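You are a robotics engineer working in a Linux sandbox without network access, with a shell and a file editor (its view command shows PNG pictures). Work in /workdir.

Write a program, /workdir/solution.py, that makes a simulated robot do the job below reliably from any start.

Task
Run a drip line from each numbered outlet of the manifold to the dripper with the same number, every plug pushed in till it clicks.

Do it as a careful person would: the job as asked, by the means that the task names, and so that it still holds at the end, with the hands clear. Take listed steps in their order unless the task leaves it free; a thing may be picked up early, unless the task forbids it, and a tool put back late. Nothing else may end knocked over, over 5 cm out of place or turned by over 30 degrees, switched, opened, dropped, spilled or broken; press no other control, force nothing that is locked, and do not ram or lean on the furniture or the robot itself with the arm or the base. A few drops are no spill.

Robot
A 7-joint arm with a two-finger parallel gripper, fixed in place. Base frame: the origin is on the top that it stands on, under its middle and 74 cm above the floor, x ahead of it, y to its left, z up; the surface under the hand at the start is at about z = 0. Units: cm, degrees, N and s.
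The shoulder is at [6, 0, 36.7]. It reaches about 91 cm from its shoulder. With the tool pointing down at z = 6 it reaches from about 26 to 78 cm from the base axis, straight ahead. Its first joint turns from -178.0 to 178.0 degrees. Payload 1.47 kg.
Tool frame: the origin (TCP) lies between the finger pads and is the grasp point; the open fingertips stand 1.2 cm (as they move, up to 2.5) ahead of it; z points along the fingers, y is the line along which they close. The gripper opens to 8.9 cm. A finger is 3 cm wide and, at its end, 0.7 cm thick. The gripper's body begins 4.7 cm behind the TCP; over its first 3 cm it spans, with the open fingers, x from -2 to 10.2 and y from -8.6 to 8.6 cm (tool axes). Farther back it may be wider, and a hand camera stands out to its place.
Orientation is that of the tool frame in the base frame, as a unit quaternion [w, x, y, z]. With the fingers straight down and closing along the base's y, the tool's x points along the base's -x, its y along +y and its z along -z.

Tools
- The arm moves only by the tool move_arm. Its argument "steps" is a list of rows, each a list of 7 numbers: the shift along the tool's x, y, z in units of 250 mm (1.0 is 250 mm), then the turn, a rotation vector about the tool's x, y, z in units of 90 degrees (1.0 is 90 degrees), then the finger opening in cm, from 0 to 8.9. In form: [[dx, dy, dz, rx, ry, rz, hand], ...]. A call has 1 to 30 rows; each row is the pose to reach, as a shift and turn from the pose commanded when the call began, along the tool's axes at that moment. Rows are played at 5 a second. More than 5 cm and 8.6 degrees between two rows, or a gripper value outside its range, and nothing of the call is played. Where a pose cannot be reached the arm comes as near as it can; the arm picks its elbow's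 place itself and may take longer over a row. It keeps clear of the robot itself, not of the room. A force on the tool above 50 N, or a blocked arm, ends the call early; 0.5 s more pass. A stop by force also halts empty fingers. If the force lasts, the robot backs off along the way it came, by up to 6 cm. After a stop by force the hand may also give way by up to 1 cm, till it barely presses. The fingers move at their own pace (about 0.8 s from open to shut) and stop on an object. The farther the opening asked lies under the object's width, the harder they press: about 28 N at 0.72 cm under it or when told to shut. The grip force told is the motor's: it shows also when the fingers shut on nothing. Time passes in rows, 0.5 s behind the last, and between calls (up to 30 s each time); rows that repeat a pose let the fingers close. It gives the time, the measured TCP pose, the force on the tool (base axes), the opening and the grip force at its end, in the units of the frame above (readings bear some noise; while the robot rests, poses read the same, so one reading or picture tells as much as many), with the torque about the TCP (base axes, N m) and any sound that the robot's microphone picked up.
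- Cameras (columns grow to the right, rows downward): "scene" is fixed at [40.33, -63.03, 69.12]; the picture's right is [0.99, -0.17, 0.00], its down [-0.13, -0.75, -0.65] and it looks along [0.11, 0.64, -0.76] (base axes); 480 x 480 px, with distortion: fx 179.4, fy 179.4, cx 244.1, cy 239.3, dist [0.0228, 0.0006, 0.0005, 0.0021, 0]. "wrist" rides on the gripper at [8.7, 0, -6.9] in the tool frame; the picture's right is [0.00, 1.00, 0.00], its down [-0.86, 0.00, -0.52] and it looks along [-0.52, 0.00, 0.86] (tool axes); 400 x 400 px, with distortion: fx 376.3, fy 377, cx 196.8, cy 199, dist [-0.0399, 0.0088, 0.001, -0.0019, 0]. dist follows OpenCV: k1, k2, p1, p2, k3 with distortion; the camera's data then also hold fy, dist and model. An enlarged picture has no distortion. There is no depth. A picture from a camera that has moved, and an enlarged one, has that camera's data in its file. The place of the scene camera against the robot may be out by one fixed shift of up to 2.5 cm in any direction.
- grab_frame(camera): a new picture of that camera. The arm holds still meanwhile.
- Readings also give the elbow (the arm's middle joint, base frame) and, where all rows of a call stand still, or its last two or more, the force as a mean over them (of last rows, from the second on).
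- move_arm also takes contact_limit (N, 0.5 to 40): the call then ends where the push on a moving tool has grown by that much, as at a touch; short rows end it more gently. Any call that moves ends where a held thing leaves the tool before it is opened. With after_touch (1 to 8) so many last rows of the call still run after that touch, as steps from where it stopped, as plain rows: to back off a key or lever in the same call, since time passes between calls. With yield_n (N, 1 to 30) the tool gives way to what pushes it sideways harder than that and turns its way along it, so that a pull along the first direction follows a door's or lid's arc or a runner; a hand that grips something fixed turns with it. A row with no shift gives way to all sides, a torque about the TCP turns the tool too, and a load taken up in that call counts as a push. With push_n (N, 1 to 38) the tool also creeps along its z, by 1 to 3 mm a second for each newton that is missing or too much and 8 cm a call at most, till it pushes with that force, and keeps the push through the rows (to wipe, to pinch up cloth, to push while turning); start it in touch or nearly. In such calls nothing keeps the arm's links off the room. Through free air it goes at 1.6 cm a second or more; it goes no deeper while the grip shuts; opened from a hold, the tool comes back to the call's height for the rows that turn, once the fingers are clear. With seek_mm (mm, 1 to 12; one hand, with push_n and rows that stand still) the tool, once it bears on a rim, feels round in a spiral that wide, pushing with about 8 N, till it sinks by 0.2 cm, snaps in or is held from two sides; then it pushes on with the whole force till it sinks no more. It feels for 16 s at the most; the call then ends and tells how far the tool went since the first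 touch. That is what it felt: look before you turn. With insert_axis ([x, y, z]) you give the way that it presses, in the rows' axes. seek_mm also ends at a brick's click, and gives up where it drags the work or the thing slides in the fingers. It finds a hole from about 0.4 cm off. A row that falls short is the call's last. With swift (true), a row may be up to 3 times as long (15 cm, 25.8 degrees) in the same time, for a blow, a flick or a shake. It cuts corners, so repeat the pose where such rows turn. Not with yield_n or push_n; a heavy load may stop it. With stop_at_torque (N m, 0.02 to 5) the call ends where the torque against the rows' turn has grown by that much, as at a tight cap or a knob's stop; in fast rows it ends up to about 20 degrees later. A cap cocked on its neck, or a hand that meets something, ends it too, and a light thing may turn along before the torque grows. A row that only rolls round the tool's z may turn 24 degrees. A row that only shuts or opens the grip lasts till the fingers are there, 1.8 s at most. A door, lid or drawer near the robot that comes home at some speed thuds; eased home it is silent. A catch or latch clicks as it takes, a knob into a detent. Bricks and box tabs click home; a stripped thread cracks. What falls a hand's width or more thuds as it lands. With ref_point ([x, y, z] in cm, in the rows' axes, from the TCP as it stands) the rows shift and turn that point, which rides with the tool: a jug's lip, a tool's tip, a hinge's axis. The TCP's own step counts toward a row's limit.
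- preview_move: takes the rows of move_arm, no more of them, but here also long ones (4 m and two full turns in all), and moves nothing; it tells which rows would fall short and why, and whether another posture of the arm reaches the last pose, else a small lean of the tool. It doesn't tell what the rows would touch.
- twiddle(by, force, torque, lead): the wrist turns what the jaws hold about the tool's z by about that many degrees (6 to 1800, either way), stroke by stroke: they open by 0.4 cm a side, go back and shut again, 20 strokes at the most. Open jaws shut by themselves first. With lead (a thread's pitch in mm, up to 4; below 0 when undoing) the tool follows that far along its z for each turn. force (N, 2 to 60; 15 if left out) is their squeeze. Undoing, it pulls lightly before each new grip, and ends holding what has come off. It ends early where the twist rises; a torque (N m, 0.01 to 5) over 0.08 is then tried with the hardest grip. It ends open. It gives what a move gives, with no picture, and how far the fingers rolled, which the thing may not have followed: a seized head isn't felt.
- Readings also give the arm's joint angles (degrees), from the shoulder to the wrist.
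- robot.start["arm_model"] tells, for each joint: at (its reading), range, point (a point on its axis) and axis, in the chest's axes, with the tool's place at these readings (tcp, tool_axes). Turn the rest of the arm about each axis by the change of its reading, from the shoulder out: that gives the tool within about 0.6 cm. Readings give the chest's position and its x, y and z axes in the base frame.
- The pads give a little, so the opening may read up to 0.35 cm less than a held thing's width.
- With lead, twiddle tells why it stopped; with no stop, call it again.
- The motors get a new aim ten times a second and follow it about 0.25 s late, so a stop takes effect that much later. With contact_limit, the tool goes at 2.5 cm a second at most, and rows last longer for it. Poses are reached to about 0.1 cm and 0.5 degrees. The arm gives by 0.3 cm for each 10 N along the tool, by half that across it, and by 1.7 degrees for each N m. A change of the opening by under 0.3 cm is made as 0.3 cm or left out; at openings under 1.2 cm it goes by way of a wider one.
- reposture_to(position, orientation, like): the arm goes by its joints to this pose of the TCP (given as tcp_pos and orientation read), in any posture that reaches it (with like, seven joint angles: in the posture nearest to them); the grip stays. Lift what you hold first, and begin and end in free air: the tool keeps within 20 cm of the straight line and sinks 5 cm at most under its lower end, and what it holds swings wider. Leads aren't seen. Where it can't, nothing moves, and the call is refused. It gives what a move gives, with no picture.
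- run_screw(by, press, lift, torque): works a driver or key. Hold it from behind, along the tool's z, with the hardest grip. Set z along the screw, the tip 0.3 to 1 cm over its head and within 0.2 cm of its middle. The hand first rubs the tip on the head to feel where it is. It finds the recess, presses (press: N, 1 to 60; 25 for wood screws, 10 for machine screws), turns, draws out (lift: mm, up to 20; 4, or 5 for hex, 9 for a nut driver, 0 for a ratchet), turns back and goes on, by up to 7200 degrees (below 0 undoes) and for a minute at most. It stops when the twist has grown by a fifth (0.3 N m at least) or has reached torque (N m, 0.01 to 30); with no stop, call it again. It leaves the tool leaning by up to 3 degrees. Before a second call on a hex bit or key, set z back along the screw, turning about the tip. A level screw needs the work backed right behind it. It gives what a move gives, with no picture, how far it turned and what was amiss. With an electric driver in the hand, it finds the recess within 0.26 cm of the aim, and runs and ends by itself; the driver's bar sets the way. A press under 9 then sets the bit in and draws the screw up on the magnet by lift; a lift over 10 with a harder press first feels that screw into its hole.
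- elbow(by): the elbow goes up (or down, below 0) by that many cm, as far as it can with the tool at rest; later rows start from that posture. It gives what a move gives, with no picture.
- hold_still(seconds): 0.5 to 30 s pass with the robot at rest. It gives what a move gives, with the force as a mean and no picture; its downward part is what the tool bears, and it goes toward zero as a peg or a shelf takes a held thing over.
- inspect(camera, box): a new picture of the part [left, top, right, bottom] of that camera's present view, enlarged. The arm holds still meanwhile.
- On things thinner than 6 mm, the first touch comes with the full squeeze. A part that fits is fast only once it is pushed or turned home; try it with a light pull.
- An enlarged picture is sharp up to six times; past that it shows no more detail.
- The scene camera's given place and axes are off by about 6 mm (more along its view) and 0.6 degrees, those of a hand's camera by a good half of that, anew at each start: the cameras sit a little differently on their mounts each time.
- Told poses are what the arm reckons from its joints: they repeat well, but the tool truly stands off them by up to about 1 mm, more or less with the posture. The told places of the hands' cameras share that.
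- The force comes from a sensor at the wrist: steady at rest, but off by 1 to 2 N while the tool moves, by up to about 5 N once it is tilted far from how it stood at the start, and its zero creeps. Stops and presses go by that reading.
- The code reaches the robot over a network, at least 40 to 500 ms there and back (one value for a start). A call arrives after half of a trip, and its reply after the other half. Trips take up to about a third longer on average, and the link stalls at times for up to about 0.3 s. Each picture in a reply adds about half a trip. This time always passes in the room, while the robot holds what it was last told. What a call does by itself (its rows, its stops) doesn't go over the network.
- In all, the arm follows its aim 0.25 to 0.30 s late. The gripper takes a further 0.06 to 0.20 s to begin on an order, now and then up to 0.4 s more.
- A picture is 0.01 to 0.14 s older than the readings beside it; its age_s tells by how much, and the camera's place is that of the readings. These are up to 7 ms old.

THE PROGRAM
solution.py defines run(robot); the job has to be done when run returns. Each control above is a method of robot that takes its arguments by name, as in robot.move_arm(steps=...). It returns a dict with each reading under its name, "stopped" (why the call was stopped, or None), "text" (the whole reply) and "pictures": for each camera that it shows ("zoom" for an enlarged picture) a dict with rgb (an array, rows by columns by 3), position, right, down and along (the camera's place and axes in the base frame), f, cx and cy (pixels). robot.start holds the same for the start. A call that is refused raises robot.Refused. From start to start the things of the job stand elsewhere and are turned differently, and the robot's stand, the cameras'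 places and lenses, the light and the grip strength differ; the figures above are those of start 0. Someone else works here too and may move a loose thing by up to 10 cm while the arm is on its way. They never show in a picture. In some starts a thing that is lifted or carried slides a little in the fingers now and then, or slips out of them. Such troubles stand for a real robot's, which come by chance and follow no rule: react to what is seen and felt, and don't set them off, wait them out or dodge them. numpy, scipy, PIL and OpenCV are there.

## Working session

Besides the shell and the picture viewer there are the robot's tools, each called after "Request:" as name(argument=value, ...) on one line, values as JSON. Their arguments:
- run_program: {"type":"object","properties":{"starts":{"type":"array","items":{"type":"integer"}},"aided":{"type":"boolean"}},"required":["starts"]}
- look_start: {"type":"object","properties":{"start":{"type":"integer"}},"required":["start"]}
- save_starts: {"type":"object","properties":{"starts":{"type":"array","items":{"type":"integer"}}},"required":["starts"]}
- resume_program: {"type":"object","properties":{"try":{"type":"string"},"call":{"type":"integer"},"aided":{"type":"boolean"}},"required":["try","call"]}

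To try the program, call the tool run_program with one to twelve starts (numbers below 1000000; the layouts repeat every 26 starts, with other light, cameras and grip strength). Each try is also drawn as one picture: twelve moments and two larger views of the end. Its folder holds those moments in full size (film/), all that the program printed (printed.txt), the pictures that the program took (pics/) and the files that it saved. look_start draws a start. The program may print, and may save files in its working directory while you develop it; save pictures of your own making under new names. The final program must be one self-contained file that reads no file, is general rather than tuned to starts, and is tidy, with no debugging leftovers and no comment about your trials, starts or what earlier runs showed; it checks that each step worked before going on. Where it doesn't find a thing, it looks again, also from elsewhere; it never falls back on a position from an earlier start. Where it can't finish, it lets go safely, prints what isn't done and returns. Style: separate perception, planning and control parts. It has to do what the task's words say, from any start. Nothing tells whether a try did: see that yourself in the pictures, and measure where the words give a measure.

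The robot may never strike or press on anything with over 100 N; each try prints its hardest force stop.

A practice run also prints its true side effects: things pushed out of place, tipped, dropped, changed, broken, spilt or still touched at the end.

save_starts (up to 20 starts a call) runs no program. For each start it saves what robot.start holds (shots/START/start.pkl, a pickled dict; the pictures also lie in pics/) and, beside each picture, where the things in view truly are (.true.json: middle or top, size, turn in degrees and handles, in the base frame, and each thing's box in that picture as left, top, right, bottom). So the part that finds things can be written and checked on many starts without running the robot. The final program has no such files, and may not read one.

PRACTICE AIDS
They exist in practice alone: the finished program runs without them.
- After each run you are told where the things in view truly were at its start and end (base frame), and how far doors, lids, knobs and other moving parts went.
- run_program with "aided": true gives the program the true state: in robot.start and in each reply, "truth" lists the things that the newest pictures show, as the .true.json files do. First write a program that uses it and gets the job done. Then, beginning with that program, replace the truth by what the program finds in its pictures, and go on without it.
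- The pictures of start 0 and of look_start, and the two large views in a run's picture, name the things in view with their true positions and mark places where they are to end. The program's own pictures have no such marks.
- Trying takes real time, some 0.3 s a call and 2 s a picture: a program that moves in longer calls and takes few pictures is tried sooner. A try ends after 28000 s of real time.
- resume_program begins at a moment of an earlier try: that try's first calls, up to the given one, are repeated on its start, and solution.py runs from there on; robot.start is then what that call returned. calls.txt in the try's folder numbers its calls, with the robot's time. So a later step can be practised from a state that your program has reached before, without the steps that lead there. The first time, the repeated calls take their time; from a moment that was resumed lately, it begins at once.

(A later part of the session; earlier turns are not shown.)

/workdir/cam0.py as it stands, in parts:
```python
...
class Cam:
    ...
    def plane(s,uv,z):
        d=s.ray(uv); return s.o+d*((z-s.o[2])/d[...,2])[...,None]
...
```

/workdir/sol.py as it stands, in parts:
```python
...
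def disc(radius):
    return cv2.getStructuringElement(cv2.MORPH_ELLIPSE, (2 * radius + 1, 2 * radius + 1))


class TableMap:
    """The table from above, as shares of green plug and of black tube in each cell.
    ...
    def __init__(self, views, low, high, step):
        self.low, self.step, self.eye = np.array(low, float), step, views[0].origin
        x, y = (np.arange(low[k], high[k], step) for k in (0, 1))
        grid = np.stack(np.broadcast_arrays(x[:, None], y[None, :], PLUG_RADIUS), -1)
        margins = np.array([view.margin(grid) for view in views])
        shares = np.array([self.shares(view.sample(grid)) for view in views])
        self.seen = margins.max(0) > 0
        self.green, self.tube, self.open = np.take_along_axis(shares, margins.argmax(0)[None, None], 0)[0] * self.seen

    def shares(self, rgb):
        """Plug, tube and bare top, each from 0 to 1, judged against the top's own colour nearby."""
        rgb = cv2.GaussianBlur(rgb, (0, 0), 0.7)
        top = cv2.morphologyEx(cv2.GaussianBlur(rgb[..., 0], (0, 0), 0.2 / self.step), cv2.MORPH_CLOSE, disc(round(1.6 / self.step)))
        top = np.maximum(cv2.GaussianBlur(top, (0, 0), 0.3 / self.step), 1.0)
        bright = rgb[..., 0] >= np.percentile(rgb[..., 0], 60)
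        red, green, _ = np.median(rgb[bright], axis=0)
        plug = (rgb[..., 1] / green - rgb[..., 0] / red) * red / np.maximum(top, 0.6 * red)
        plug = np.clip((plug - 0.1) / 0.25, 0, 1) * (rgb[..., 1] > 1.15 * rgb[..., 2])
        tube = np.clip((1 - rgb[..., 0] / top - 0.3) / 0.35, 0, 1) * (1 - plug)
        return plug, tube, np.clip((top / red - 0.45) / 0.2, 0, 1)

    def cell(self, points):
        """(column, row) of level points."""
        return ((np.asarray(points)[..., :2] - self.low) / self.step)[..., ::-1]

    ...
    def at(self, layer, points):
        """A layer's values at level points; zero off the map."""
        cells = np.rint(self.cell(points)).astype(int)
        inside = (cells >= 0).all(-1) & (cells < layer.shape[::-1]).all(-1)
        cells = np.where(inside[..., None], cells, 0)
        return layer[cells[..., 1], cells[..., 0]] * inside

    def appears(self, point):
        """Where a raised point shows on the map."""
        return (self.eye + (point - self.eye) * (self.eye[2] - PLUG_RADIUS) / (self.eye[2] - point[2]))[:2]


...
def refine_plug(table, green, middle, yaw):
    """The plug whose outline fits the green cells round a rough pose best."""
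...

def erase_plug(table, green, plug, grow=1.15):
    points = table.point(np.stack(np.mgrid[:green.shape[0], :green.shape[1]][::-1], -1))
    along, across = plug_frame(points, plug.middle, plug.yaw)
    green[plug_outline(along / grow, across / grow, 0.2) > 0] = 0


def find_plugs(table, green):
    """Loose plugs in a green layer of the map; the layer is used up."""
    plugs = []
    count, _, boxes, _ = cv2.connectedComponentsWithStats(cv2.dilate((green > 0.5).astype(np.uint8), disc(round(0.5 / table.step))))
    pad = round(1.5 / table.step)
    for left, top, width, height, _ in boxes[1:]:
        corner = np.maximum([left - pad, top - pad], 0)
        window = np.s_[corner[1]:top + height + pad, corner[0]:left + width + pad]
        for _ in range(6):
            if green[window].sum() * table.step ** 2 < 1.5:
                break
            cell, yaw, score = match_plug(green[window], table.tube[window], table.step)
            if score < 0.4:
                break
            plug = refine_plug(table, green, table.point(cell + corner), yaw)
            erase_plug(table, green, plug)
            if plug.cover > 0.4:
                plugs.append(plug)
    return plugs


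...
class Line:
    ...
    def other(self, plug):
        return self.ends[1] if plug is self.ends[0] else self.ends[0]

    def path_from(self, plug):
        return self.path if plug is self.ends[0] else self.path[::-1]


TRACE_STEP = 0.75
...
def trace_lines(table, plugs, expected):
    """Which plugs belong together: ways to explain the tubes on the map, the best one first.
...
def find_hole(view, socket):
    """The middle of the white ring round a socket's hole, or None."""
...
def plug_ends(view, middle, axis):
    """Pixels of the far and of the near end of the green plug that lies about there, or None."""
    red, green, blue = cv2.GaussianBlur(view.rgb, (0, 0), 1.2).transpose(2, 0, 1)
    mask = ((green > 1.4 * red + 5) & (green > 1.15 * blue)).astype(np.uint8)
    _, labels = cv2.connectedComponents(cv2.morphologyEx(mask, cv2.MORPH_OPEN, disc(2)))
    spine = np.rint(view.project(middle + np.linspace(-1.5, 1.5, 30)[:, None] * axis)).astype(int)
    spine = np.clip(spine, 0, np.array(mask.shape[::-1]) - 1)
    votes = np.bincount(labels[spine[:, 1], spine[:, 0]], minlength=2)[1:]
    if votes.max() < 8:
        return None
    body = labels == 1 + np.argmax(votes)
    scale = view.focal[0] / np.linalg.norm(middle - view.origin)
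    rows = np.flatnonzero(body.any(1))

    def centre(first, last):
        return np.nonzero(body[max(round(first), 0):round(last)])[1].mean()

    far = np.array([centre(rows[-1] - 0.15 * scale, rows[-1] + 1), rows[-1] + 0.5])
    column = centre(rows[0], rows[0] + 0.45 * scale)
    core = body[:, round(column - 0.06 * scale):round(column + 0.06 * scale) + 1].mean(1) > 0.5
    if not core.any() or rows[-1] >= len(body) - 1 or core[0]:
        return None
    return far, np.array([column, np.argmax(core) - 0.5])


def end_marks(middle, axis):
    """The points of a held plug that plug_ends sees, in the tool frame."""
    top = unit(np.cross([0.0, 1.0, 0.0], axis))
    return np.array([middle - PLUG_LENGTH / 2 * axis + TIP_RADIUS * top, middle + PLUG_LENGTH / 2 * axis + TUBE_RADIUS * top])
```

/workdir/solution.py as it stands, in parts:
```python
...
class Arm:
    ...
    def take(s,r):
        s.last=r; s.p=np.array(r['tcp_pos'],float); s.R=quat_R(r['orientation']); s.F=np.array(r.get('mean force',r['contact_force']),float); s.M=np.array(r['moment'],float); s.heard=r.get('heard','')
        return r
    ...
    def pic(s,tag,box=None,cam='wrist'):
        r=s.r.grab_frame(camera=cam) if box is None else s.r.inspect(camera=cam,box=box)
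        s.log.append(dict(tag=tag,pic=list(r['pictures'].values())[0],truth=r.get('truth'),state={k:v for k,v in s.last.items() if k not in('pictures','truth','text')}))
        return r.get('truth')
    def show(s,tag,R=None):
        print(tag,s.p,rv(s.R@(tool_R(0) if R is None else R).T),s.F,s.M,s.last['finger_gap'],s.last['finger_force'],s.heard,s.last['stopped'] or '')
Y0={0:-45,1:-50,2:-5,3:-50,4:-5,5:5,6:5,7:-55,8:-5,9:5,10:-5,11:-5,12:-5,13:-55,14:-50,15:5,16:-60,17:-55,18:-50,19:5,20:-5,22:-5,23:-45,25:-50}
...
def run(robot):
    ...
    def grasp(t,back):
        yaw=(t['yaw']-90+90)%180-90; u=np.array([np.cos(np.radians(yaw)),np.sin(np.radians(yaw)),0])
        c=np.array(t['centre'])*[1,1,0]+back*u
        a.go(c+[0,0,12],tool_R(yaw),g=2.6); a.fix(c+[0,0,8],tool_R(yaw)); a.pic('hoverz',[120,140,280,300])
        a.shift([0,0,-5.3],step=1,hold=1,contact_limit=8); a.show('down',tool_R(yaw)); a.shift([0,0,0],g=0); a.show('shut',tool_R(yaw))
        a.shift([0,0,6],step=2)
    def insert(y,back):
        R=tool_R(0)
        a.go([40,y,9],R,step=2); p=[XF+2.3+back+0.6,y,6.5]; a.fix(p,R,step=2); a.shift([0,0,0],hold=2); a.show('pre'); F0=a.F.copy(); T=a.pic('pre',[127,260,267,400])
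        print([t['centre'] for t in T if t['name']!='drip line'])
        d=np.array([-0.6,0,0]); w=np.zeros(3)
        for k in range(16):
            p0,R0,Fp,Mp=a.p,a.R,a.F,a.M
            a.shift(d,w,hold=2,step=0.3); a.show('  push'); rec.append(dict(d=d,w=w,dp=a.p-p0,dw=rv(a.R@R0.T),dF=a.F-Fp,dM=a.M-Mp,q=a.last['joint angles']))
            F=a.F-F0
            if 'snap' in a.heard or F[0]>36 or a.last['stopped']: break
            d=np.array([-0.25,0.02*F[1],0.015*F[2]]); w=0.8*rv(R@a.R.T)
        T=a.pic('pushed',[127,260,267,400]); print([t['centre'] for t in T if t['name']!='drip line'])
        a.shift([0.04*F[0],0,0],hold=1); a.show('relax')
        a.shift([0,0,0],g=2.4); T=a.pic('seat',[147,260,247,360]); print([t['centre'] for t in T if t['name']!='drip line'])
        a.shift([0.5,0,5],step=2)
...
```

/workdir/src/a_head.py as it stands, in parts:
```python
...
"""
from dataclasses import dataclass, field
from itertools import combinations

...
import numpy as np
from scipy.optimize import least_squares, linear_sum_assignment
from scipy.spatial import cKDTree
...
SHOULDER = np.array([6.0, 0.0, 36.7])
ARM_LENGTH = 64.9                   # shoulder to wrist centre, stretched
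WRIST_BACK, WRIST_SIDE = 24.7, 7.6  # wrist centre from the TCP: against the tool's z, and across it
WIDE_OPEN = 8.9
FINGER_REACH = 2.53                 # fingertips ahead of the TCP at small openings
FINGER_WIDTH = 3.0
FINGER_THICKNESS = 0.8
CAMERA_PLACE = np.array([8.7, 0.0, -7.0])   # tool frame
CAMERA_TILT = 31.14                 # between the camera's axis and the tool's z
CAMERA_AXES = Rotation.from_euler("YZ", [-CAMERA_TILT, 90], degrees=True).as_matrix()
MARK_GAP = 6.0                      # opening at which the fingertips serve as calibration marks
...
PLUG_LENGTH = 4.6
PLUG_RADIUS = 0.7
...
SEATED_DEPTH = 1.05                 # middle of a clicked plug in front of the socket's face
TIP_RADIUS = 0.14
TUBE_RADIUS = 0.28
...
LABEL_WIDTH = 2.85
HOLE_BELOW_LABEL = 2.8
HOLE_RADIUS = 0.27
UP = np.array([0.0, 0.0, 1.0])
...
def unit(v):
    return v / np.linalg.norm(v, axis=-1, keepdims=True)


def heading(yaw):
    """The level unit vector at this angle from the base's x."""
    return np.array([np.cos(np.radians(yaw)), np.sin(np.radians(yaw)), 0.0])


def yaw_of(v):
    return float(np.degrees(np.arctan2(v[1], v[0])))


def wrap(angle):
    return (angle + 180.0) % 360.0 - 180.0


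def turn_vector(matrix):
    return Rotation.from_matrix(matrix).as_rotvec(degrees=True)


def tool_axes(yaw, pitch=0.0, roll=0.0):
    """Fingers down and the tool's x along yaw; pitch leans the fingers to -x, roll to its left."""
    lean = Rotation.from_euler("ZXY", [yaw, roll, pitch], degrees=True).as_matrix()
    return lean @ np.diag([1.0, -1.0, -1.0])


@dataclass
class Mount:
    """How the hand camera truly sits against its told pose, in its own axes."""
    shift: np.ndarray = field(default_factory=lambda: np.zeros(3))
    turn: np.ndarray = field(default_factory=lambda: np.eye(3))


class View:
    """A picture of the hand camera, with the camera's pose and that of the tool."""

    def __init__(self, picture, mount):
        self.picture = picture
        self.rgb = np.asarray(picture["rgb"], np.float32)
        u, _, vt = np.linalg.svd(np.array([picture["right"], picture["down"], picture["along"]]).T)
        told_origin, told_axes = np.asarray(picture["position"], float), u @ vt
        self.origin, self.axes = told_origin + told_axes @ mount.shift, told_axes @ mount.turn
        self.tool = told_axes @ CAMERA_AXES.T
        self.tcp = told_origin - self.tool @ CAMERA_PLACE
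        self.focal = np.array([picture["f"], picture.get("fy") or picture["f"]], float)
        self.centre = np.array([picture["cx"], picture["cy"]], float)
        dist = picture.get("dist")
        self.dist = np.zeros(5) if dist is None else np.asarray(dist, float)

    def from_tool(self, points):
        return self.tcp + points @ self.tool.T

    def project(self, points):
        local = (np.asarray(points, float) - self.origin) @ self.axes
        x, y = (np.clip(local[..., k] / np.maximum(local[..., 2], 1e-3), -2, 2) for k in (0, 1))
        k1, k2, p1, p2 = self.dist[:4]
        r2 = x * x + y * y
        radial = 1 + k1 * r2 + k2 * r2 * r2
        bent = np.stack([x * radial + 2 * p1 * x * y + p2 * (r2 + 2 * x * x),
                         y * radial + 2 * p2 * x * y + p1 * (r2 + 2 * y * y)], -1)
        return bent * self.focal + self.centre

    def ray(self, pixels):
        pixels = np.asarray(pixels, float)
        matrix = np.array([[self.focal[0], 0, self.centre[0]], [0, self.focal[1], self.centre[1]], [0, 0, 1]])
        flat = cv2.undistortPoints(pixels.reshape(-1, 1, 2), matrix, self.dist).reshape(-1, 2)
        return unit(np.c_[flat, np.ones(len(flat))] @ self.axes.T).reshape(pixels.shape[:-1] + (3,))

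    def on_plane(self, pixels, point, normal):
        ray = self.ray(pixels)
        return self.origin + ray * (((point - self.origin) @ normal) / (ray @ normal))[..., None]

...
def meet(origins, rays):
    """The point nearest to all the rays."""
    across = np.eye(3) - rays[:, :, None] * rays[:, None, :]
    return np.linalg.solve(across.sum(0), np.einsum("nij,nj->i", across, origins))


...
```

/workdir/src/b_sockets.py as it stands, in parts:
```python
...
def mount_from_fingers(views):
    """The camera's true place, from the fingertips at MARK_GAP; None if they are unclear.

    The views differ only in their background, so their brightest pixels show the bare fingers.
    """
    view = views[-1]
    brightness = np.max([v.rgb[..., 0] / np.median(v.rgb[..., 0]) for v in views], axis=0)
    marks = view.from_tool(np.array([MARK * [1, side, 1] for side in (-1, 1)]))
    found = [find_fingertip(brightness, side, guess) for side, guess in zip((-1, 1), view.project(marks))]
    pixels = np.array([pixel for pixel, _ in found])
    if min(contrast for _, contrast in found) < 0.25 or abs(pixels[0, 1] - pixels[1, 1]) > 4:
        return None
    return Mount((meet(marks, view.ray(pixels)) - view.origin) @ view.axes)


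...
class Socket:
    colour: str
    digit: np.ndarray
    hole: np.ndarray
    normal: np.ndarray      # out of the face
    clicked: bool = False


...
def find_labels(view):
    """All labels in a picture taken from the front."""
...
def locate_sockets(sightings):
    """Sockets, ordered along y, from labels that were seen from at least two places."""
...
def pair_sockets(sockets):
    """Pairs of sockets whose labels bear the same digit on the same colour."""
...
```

View /workdir/v/a.png

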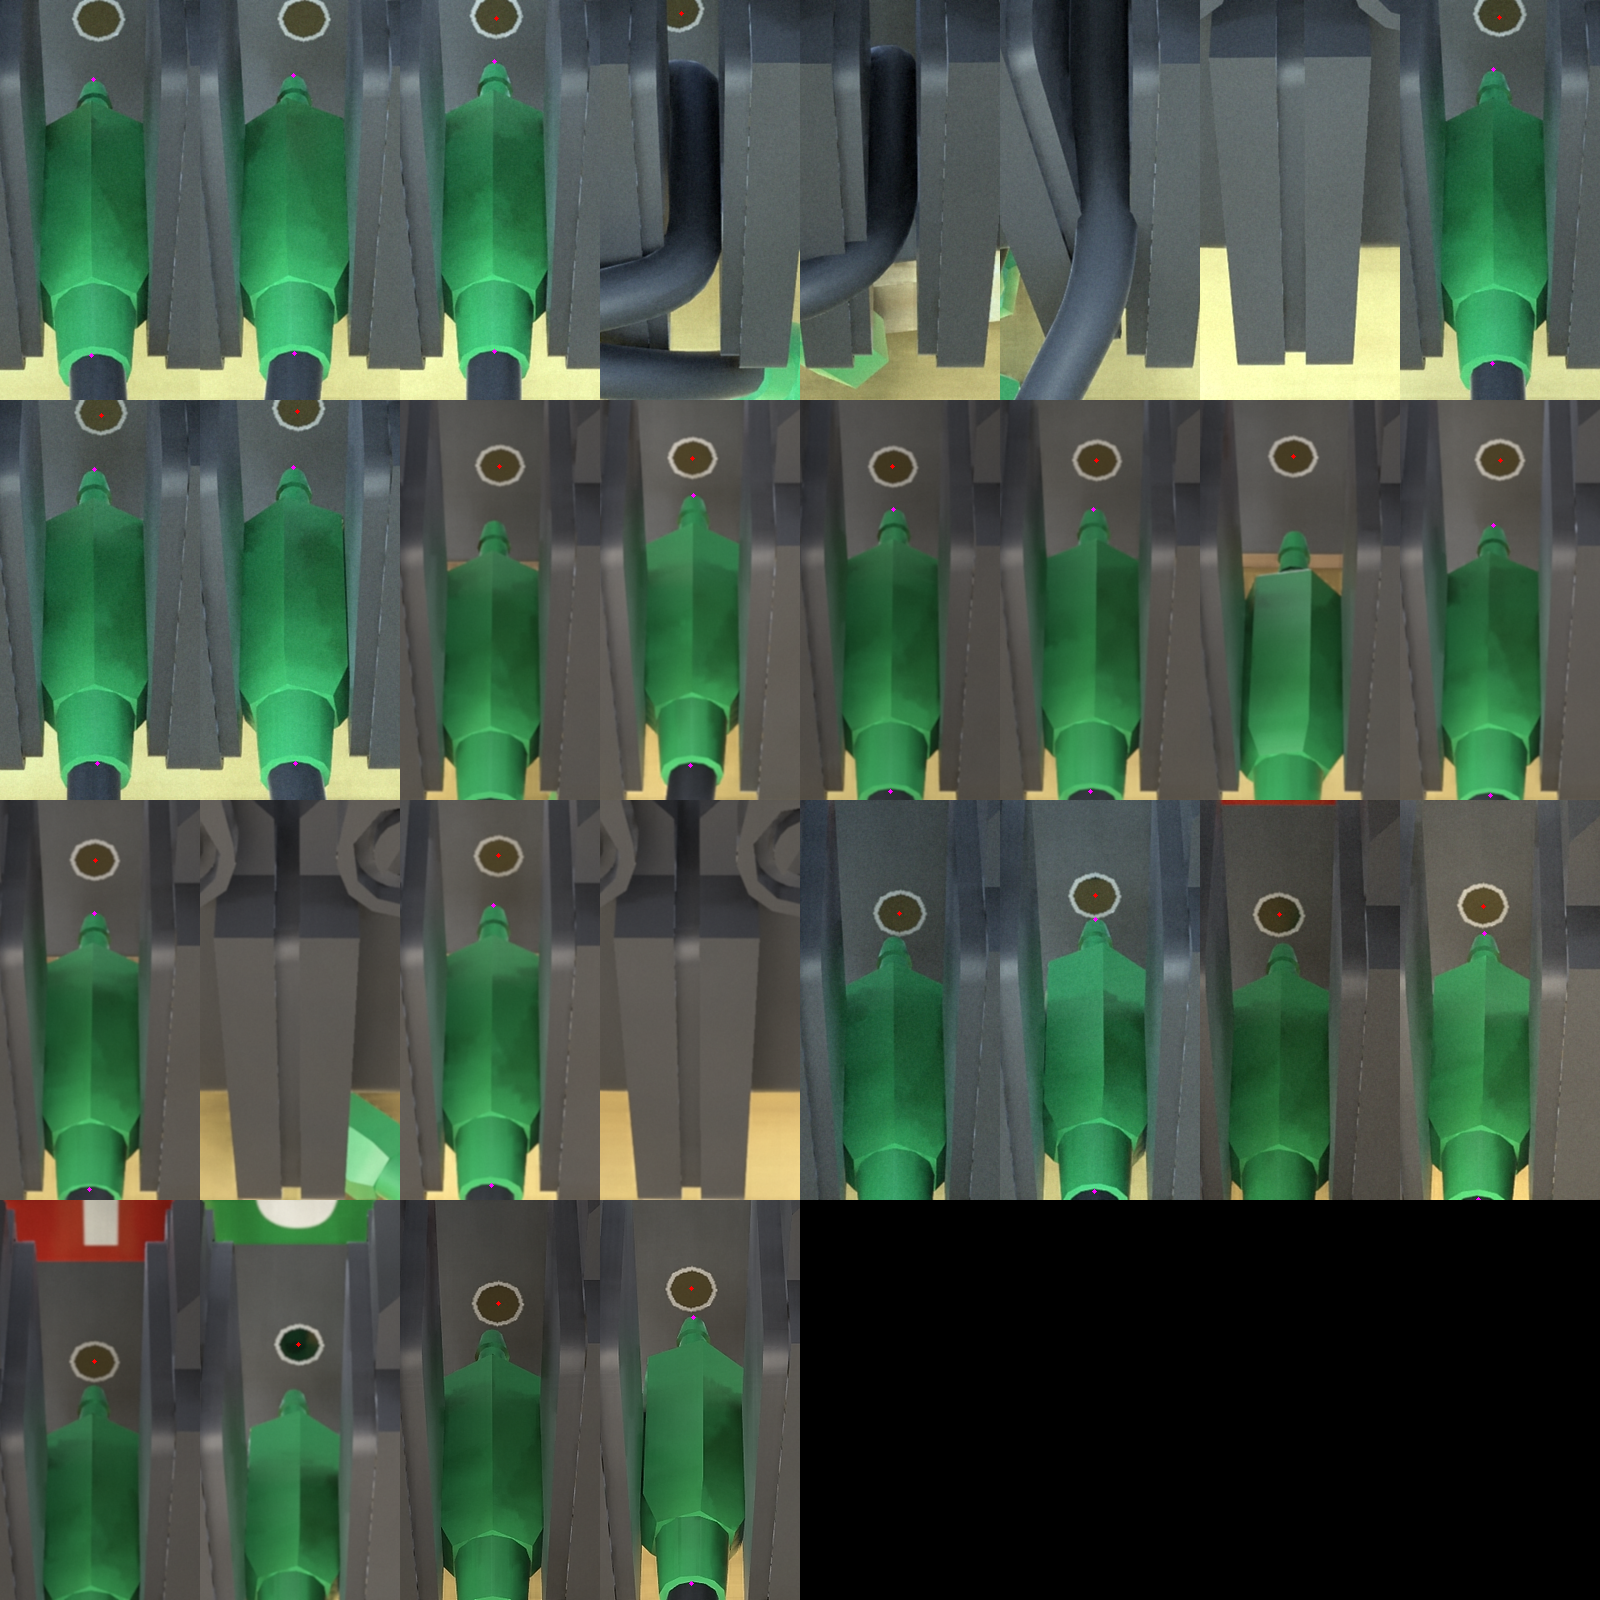

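```bash
cd /workdir && python3 - <<'E'
s=open('src/a_head.py').read()
s=s.replace('TIP_RADIUS = 0.14','TIP_RADIUS = 0.16').replace('HOLE_BELOW_LABEL = 2.8','HOLE_BELOW_LABEL = 2.68')
a=s.index('@dataclass\nclass Mount'); b=s.index('        self.focal')
s=s[:a]+'''class View:
    """A picture of the hand camera, with the poses of the camera and of the tool.

    mount is how far the camera truly sits from its told place, in the tool frame.
    """

    def __init__(self, picture, mount):
        self.rgb = np.asarray(picture["rgb"], np.float32)
        u, _, vt = np.linalg.svd(np.array([picture["right"], picture["down"], picture["along"]]).T)
        self.axes = u @ vt
        self.tool = self.axes @ CAMERA_AXES.T
        self.tcp = np.asarray(picture["position"], float) - self.tool @ CAMERA_PLACE
        self.origin = self.from_tool(CAMERA_PLACE + mount)
'''+s[b:]
s=s.replace('from dataclasses import dataclass, field','from dataclasses import dataclass').replace('least_squares, linear_sum_assignment','least_squares')
open('src/a_head.py','w').write(s)
s=open('src/b_sockets.py').read()
s=s.replace('''The camera's true place, from the fingertips at MARK_GAP; None if they are unclear.''','''The camera's true place against that of the views, from the fingertips at MARK_GAP, or None.''')
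s=s.replace('return Mount((meet(marks, view.ray(pixels)) - view.origin) @ view.axes)','return (meet(marks, view.ray(pixels)) - view.origin) @ view.tool')
s=s.replace('''    clicked: bool = False
''','''    filled: bool = False
    clicked: bool = False

    def out(self, distance):
        return self.hole + distance * self.normal
''')
open('src/b_sockets.py','w').write(s)
s=open('src/c_table.py').read()
s=s.replace('''        plug = (rgb[..., 1] / green - rgb[..., 0] / red) * red / np.maximum(top, 0.6 * red)
        plug = np.clip((plug - 0.1) / 0.25, 0, 1) * (rgb[..., 1] > 1.15 * rgb[..., 2])
        tube = np.clip((1 - rgb[..., 0] / top - 0.3) / 0.35, 0, 1) * (1 - plug)
''','''        hue = (rgb[..., 1] / green - rgb[..., 0] / red) * red / np.maximum(top, 0.6 * red)
        plug = np.clip((hue - 0.1) / 0.25, 0, 1) * (rgb[..., 1] > 1.15 * rgb[..., 2])
        dark = 1 - rgb[..., 0] / top + 2 * np.minimum(hue, 0)
        tube = np.clip((dark - 0.3) / 0.35, 0, 1) * (1 - plug)
''')
s=s.replace("count, _, boxes, _ = cv2.connectedComponentsWithStats(cv2.dilate((green > 0.5).astype(np.uint8), disc(round(0.5 / table.step))))","patches = cv2.dilate((green > 0.5).astype(np.uint8), disc(round(0.5 / table.step)))\n    boxes = cv2.connectedComponentsWithStats(patches)[2]")
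a=s.index('def erase_plug'); b=s.index('def find_plugs')
s=s[:a]+'''def erase_plug(table, layer, plug, half_width=0.85):
    corners = [plug.along(along) + across * heading(plug.yaw + 90)[:2]
               for along, across in ((-2.6, -0.4), (-1.5, -half_width), (2.5, -half_width),
                                     (2.5, half_width), (-1.5, half_width), (-2.6, 0.4))]
    table.erase(layer, corners)


def erase_labels(table, layer, sockets):
    for socket in sockets:
        side = np.cross(UP, socket.normal)
        table.erase(layer, [table.appears(socket.hole + across * side + up * UP)
                            for across, up in ((-2, 1.0), (2, 1.0), (2, 6.0), (-2, 6.0))])


def find_seated_plug(table, green, socket):
    """The plug in a socket as it shows on the map, or None if it is gone."""
    middle, tail = (table.appears(socket.out(SEATED_DEPTH + along)) for along in (0.0, PLUG_LENGTH / 2))
    yaw = yaw_of(tail - middle)
    rough = tail - PLUG_LENGTH / 2 * heading(yaw)[:2]
    plug = refine_plug(table, green, rough, yaw)
    if plug.cover < 0.55 or np.linalg.norm(plug.middle - rough) > 1.3 or abs(wrap(plug.yaw - yaw)) > 25:
        return None
    plug.socket = socket
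    return plug


'''+s[b:]
s=s.replace('''    def appears(self''','''    def erase(self, layer, corners):
        cv2.fillConvexPoly(layer, np.rint(self.cell(np.array(corners))).astype(np.int32), 0)

    def appears(self''')
s=s.replace("self.green, self.tube, self.open = np.take_along_axis(shares, margins.argmax(0)[None, None], 0)[0] * self.seen","best = np.take_along_axis(shares, margins.argmax(0)[None, None], 0)[0]\n        self.green, self.tube, self.open = (best * (margins.max(0) > 0)).astype(np.float32)").replace("        self.seen = margins.max(0) > 0\n","")
open('src/c_table.py','w').write(s)
s=open('src/d_trace.py').read()
s+='''
@dataclass
class Scene:
    """What lies on the table: all plugs, and the ways to join them by lines, the best one first."""
    table: TableMap
    plugs: list
    readings: list

    @property
    def lines(self):
        return self.readings[0][1]

    def plug_in(self, socket):
        return next((plug for plug in self.plugs if plug.socket is socket), None)

    def line_of(self, plug, lines=None):
        return next((line for line in (self.lines if lines is None else lines) if plug in line.ends), None)

    def certainty(self, plug):
        """How much worse the best reading is that gives this plug another mate."""
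        def mate(lines):
            line = self.line_of(plug, lines)
            return line and line.other(plug)

        best = mate(self.lines)
        rivals = (cost - self.readings[0][0] for cost, lines in self.readings if mate(lines) is not best)
        return next(rivals, np.inf) if best else 0.0


def read_scene(views, sockets, pairs):
    """Map the strip of table in front of the sockets, find the plugs and follow the lines."""
    holes = np.array([socket.hole for socket in sockets])
    face = np.median(holes[:, 0])
    table = TableMap(views, [face - 6, holes[:, 1].min() - 24], [face + 47, holes[:, 1].max() + 24], 0.125)
    erase_labels(table, table.green, sockets)
    green = table.green.copy()
    seated = list(filter(None, (find_seated_plug(table, green, socket) for socket in sockets if socket.filled)))
    for plug in seated:
        erase_plug(table, green, plug, 1.0)
    green[round(42 / table.step):] = 0
    loose = sorted(find_plugs(table, green), key=lambda plug: -plug.cover)[:len(sockets) + 2 - len(seated)]
    joined = [set(pair) for pair in pairs if all(socket.filled for socket in pair)]
    return Scene(table, seated + loose, trace_lines(table, seated + loose, joined))


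def read_spot(view, place, sockets):
    """A fine map of the table round a place."""
    table = TableMap([view], place[:2] - 5.0, place[:2] + 5.0, 0.08)
    erase_labels(table, table.green, sockets)
    return table


def find_again(table, plug):
    """The loose plug on a fine map that is where this one was seen, or None."""
    near = [found for found in find_plugs(table, table.green.copy())
            if np.linalg.norm(found.middle - plug.middle) < 2.5 and abs(wrap(found.yaw - plug.yaw)) < 35]
    return min(near, key=lambda found: np.linalg.norm(found.middle - plug.middle), default=None)

'''
open('src/d_trace.py','w').write(s)
s=open('src/e_close.py').read()
s=s.replace("_, labels = cv2.connectedComponents(cv2.morphologyEx(mask, cv2.MORPH_OPEN, disc(2)))","mask = cv2.morphologyEx(cv2.morphologyEx(mask, cv2.MORPH_OPEN, disc(2)), cv2.MORPH_CLOSE, np.ones((11, 1)))\n    _, labels = cv2.connectedComponents(mask)")
a=s.index('def end_marks')
s=s[:a]+'''@dataclass
class Hold:
    """A plug in the fingers: its middle and its axis from tip to tail, in the tool frame."""
    middle: np.ndarray
    axis: np.ndarray

    @property
    def tip(self):
        return self.middle - PLUG_LENGTH / 2 * self.axis

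    @property
    def dip(self):
        """By how much the tip hangs down."""
        return -float(np.degrees(np.arcsin(self.axis[2])))

    def marks(self):
        """The two points that plug_ends sees."""
        top = unit(np.cross([0.0, 1.0, 0.0], self.axis))
        return np.array([self.tip + TIP_RADIUS * top, self.tip + PLUG_LENGTH * self.axis + 0.22 * top])


def measure_hold(view, taken, touching=None):
    """How the plug sits in the fingers, or None if it isn't seen there.

    One picture leaves the distance open. That follows from how the plug was taken off the table
    or, if its tip is touching a socket's face, from that face.
    """
    ends = plug_ends(view, view.from_tool(taken.middle), view.tool @ taken.axis)
    if ends is None:
        return None

    def hold_of(pose):
        return Hold(pose[:3], unit(np.array([1.0, pose[3], pose[4]])))

    def misfit(pose):
        hold = hold_of(pose)
        seen = (view.project(view.from_tool(hold.marks())) - ends).ravel() / 1.5
        raised = taken.middle[2] - hold.middle[2] - 1.2 * abs(hold.axis[2])
        doubts = np.array([(hold.middle[0] - taken.middle[0]) / 0.12, raised / 0.07, hold.dip / 4])
        face = 0.0 if touching is None else (view.from_tool(hold.tip) - touching.hole) @ touching.normal / 0.03
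        return np.r_[seen, np.sign(doubts) * np.sqrt(2 * np.log1p(doubts ** 2 / 2)), hold.middle[1] / 0.2, face]

    fits = [least_squares(misfit, np.r_[taken.middle - up * UP, 0.0, 0.0], max_nfev=60) for up in (0.0, 0.8)]
    return hold_of(min(fits, key=lambda fit: fit.cost).x)


def tip_miss(view, hold, socket):
    """How far from the hole's middle the plug meets the face that it touches, or None."""
    ends = plug_ends(view, view.from_tool(hold.middle), view.tool @ hold.axis)
    if ends is None:
        return None
    meets = view.on_plane(ends[0], socket.hole, socket.normal) + TIP_RADIUS * view.tool[:, 2]
    return float(np.linalg.norm(meets - socket.hole))


def seat_depth(view, socket):
    """How far the middle of a released plug stands out from its socket, or None if it isn't there."""
    ends = plug_ends(view, socket.out(SEATED_DEPTH + 0.5), socket.normal)
    if ends is None:
        return None
    tail = view.on_plane(ends[1], socket.hole - 0.22 * view.tool[:, 2], view.tool[:, 2])
    depth = (tail - socket.hole) @ socket.normal - PLUG_LENGTH / 2
    return float(depth) if 0.5 < depth < 2.3 else None

'''
open('src/e_close.py','w').write(s)
E
cat > src/f_plan.py <<'E'

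# ======================================================================================
# Planning: poses
# ======================================================================================

GRIP_DEPTH = 2.0        # a held plug's axis ahead of the TCP
CARRY_HEIGHT = 10.0     # of the TCP: the fingertips pass over plugged-in lines


def reach_left(tcp, axes):
    """By how much the arm could still stretch at this pose."""
    wrist = tcp - WRIST_BACK * axes[:, 2] - SHOULDER
    along = wrist @ axes[:, 2]
    return ARM_LENGTH - np.hypot(along, np.linalg.norm(wrist - along * axes[:, 2]) - WRIST_SIDE)


def camera_pose(eye, axes):
    return eye - axes @ CAMERA_PLACE, axes


def front_pose(target, distance, elevation):
    """A view of a point from the side away from the robot, swung round as far as reach needs."""
    for swing in range(0, 61, 5):
        axes = tool_axes(-np.sign(target[1]) * swing, 90 - elevation - CAMERA_TILT)
        pose = camera_pose(target - distance * axes @ CAMERA_AXES[:, 2], axes)
        if reach_left(*pose) > 4:
            break
    return pose


def spot_pose(place, yaw):
    """A view from low and right above a place, with the hand turned as it will take hold there."""
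    eye = np.r_[place[:2], 23.0]
    for pitch in range(-17, -50, -4):
        tcp, axes = camera_pose(eye, tool_axes(yaw, pitch))
        if reach_left(tcp, axes) > 2:
            break
    else:
        tcp, axes = camera_pose(eye, tool_axes(yaw_of(eye - SHOULDER), -CAMERA_TILT))
    wrist = (tcp - WRIST_BACK * axes[:, 2] - SHOULDER) * [1, 1, 0]
    return tcp + unit(wrist) * max(0.0, 17 - np.linalg.norm(wrist)), axes


def socket_axes(socket):
    """The hand's orientation at a socket: upright, or rolled about the plug as far as reach needs."""
    for roll in range(0, 40, 2):
        axes = tool_axes(yaw_of(socket.normal), 0, np.sign(socket.hole[1]) * roll)
        if reach_left(socket.out(5.0) - GRIP_DEPTH * axes[:, 2], axes) > 3:
            break
    return axes


def entry_pose(socket, hold, clearance):
    """The pose that puts the held plug on the socket's axis, its tip short of the face."""
    skew = yaw_of(hold.axis)
    dip = np.clip(hold.dip - np.clip(hold.dip, -1.5, 1.5), -4, 15)
    axes = socket_axes(socket) @ Rotation.from_euler("yz", [-dip, -skew], degrees=True).as_matrix()
    return socket.out(clearance) - axes @ hold.tip, axes


def fit_to_enter(hold):
    """Whether a plug held like this can be pushed home before the fingers meet the face."""
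    return -1.9 < hold.middle[0] < -0.45 and -0.3 < hold.middle[2] < 2.4 and -12 < hold.dip < 18


# ======================================================================================
# Planning: where to take hold
# ======================================================================================

@dataclass
class Grasp:
    tcp: np.ndarray
    axes: np.ndarray
    gap: float
    blocked: float          # cm² of other things where the fingers come down
    hold: Hold = None

    @property
    def clear(self):
        return self.blocked < 0.06


def area_under(table, layer, middle, yaw, along, across):
    """The area of a layer within two strips, mirrored about a line through middle."""
    step = 0.1
    a, b = np.arange(along[0], along[1], step), np.arange(across[0], across[1], step)
    points = middle + a[:, None, None] * heading(yaw)[:2] + np.r_[b, -b][None, :, None] * heading(yaw + 90)[:2]
    return float(np.sum(table.at(layer, points) > 0.7)) * step ** 2


def obstacles(table, plug):
    green = table.green.copy()
    erase_plug(table, green, plug, 1.0)
    return np.maximum(green, table.tube)


def hand_fits(tcp, axes, gap, sockets):
    """Whether the hand, down at the table, keeps off the row of sockets and the plugs in it."""
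    for socket in sockets:
        local = socket.normal @ axes
        body = min(-2.2 * local[0], 10.2 * local[0]) - 6.0 * abs(local[1]) - 4.7 * local[2]
        fingers = -1.6 * abs(local[0]) - (gap / 2 + 2.5) * abs(local[1])
        if abs((tcp - socket.hole) @ np.cross(UP, socket.normal)) < 12 and (tcp - socket.hole) @ socket.normal + min(body, fingers) < 0.15:
            return False
        if socket.filled:
            spine = (socket.out(np.linspace(0, 4.5, 10)[:, None]) - tcp) @ axes
            if np.any((np.abs(spine[:, 0]) < 2.3) & (np.abs(spine[:, 1]) < gap / 2 + 3.2)):
                return False
    return True


def plug_grasp(table, plug, sockets):
    """The best way to take a loose plug from above, or None if the hand can't get there."""
    if abs(plug.yaw) > 115:
        return None
    layer, best = obstacles(table, plug), None
    over_it = area_under(table, table.tube, plug.middle, plug.yaw, (-2.0, 1.8), (0.05, 0.4))
    for gap, back in product((2.3, 1.9), (1.0, 1.2, 0.8, 1.45)):
        for roll in (0, 3, 6):
            axes = tool_axes(plug.yaw, 0, roll * np.sign((plug.middle - SHOULDER[:2]) @ heading(plug.yaw + 90)[:2]))
            hold = Hold(np.array([-back, 0.0, GRIP_DEPTH + 0.025 * roll]), np.array([1.0, 0.0, 0.0]))
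            tcp = np.r_[plug.middle, PLUG_RADIUS] - axes @ hold.middle
            if reach_left(tcp, axes) > 1.2:
                break
        else:
            continue
        if hand_fits(tcp, axes, gap, sockets):
            span = (back - FINGER_WIDTH / 2 - 0.1, back + FINGER_WIDTH / 2 + 0.15)
            blocked = over_it + area_under(table, layer, plug.middle, plug.yaw, span, (0.8, gap / 2 + FINGER_THICKNESS + 0.15))
            if best is None or (not best.clear and blocked < best.blocked):
                best = Grasp(tcp, axes, gap, blocked, hold)
    return best


def tube_pose(place, yaw, height):
    """Fingertips at this height astride a tube, the hand leaning as far as reach needs."""
    yaw = wrap(2 * yaw) / 2
    outward = unit(np.r_[place[:2] - SHOULDER[:2], 0.0])
    for lean in range(0, 25, 4):
        axes = tool_axes(yaw, -lean * (outward @ heading(yaw)), 0.3 * lean * (outward @ heading(yaw + 90)))
        tips = np.r_[place[:2], height + 1.5 * abs(axes[2, 0]) + 0.8 * abs(axes[2, 1])]
        tcp = tips - FINGER_REACH * axes[:, 2]
        if reach_left(tcp, axes) > 1.5:
            return tcp, axes
    return None


def tube_blocked(table, layer, place, yaw):
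    return area_under(table, layer, place, yaw, (-1.65, 1.7), (0.6, 1.75))


def tube_grasp(table, place, yaw, sockets):
    """The best way to pinch the tube that runs about there, or None."""
    layer, options = np.maximum(table.green, table.tube), []
    for along, aside, turn in product((0.0, -0.8, 0.8), np.arange(-0.9, 0.91, 0.15), range(-24, 25, 6)):
        middle = place + along * heading(yaw)[:2] + aside * heading(yaw + 90)[:2]
        on_tube = area_under(table, table.tube, middle, yaw + turn, (-1.5, 1.5), (0.05, 0.3)) / 1.8
        if on_tube > 0.7:
            blocked = tube_blocked(table, layer, middle, yaw + turn)
            options.append((3 * blocked - on_tube + 0.1 * abs(aside) + 0.02 * abs(along), blocked, middle, yaw + turn))
    for _, blocked, middle, direction in sorted(options, key=lambda option: option[0]):
        pose = tube_pose(middle, direction, 0.06)
        if pose and hand_fits(*pose, 1.6, sockets):
            return Grasp(*pose, 1.6, blocked)
    return None


# ======================================================================================
# Planning: what to do next
# ======================================================================================

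@dataclass
class Transfer:
    """Take this plug to that socket."""
    plug: Plug
    line: Line
    socket: Socket
    cost: float = 0.0


@dataclass
class Drag:
    """Pinch a tube at a place and move it, so that its plug comes to lie in the open."""
    place: np.ndarray
    yaw: float
    move: np.ndarray
    turn: float
    lift: float
    cost: float


class Setbacks:
    """Places where taking hold led nowhere, so that other ways are tried next."""

    def __init__(self):
        self.places = []

    def add(self, place):
        self.places.append(np.array(place[:2]))

    def near(self, place):
        return sum(np.linalg.norm(place[:2] - other) < 1.5 for other in self.places)


def partner(socket, pairs):
    return next(b if a is socket else a for a, b in pairs if socket in (a, b))


def open_ends(sockets, pairs):
    """Sockets that hold a plug while their partners are empty."""
    return [socket for socket in sockets if socket.filled and not partner(socket, pairs).filled]


def misrouted(scene, pairs):
    """Filled pairs of sockets that the scene doesn't show to be joined by one line."""
    wrong = []
    for a, b in pairs:
        if a.filled and b.filled:
            line = scene.line_of(scene.plug_in(a))
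            if line is None or scene.plug_in(b) not in line.ends:
                wrong.append((a, b))
    return wrong


def plan_transfers(scene, sockets, pairs, setbacks):
    """Transfers that would advance the job, the best one first. A begun line is finished first."""
    begun = open_ends(sockets, pairs)
    transfers = []
    for socket in begun:
        line = scene.line_of(scene.plug_in(socket))
        if line and line.other(scene.plug_in(socket)).socket is None:
            transfers.append(Transfer(line.other(scene.plug_in(socket)), line, partner(socket, pairs)))
    empty = [pair for pair in pairs if not any(socket.filled for socket in pair)]
    if empty and not begun:
        transfers = first_transfers(scene, min(empty, key=lambda pair: pair[0].hole[1] + pair[1].hole[1]))
    for transfer in transfers:
        grasp = plug_grasp(scene.table, transfer.plug, sockets)
        transfer.cost += 40 * setbacks.near(transfer.plug.middle) + (100 if grasp is None else 40 * min(grasp.blocked, 1.0))
    return sorted(transfers, key=lambda transfer: transfer.cost)


def first_transfers(scene, pair):
    """Ways to begin a line between a pair of sockets.

    Lines are used up from the side where the work begins, so that few get buried. Each end goes
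    to the socket on its own side, and best away from its mate, which then trails in the open.
    """
    transfers = []
    for line in scene.lines:
        if all(end.socket is None for end in line.ends):
            ends = sorted(line.ends, key=lambda end: end.middle[1])
            for plug, socket, outward in zip(ends, sorted(pair, key=lambda s: s.hole[1]), (-1, 1)):
                travel = outward * (socket.hole[1] - plug.middle[1])
                cost = np.mean(line.path[:, 1]) + 1.2 * np.clip(12 - travel, 0, 30) + 0.3 * max(travel - 25, 0)
                transfers.append(Transfer(plug, line, socket, cost))
    return transfers


def plan_drag(scene, transfer, sockets, setbacks):
    """The best Drag that frees the transfer's plug, or None."""
    table, plug = scene.table, transfer.plug
    path, anchor = transfer.line.path_from(plug), transfer.line.other(plug).socket
    others = obstacles(table, plug)
    cv2.polylines(others, [np.rint(table.cell(path[:32])).astype(np.int32)], False, 0, round(1.0 / table.step))
    face = np.median([socket.hole[0] for socket in sockets])
    turn = float(np.clip(-plug.yaw, -50, 50)) if abs(plug.yaw) > 70 else 0.0
    swing = Rotation.from_euler("z", turn, degrees=True).as_matrix()[:2, :2]
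    drags = []
    for index in range(3, 26):
        place, yaw = path[index], yaw_of(path[index + 2] - path[index - 2])
        pose = tube_pose(place, yaw, 0.06)
        if pose is None or not hand_fits(*pose, 1.6, sockets):
            continue
        base = 30 * tube_blocked(table, np.maximum(table.green, table.tube), place, yaw) + 0.3 * index + 8 * setbacks.near(place)
        for distance, angle in product((4, 6, 9, 12, 15), range(-75, 76, 25)):
            move = distance * heading(plug.yaw + angle)[:2]
            lands = place + move + swing @ (plug.middle - place)
            slack = np.inf if anchor is None else (len(path) - index) * TRACE_STEP - np.linalg.norm(place + move - anchor.out(6)[:2])
            if (slack < 5 or not face + 6 < lands[0] < face + 24 or (place + move)[0] > face + 30
                    or reach_left(np.r_[lands, 2.7], tool_axes(0)) < 3.5 or tube_pose(place + move, yaw + turn, 0.06) is None):
                continue
            crowded = area_under(table, others, lands, plug.yaw + turn, (-2.6, 3.2), (0.05, 2.9))
            swept = area_under(table, others, place, yaw_of(move), (-2.0, distance + 2.0), (0.05, 2.6)) > 0.3
            landing = area_under(table, others, place + move, yaw + turn, (-1.8, 1.8), (0.05, 2.0))
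            cost = base + 5 * crowded + 3 * landing + 4 * swept + 0.25 * distance + 0.03 * abs(angle)
            drags.append(Drag(place, yaw, move, turn, 6.0 if swept else 1.0, cost))
    return min(drags, key=lambda drag: drag.cost, default=None)

E
sed -i 's/^from itertools import combinations/from itertools import combinations, product/' src/a_head.py
cat > src/g_control.py <<'E'

# ======================================================================================
# Control: the arm and its camera
# ======================================================================================

class Setback(Exception):
    """A step didn't work out. The hand is cleared and the table is looked at afresh."""


class Arm:
    """Moves in the base frame, and the latest readings."""

    def __init__(self, robot):
        self.robot, self.gap = robot, WIDE_OPEN
        self.read(robot.start)

    def read(self, reply):
        w, x, y, z = reply["orientation"]
        self.tcp, self.axes = np.array(reply["tcp_pos"], float), Rotation.from_quat([x, y, z, w]).as_matrix()
        self.force = np.array(reply.get("mean force") or reply["contact_force"], float)
        self.opening, self.joints = reply["finger_gap"], reply["joint angles"]
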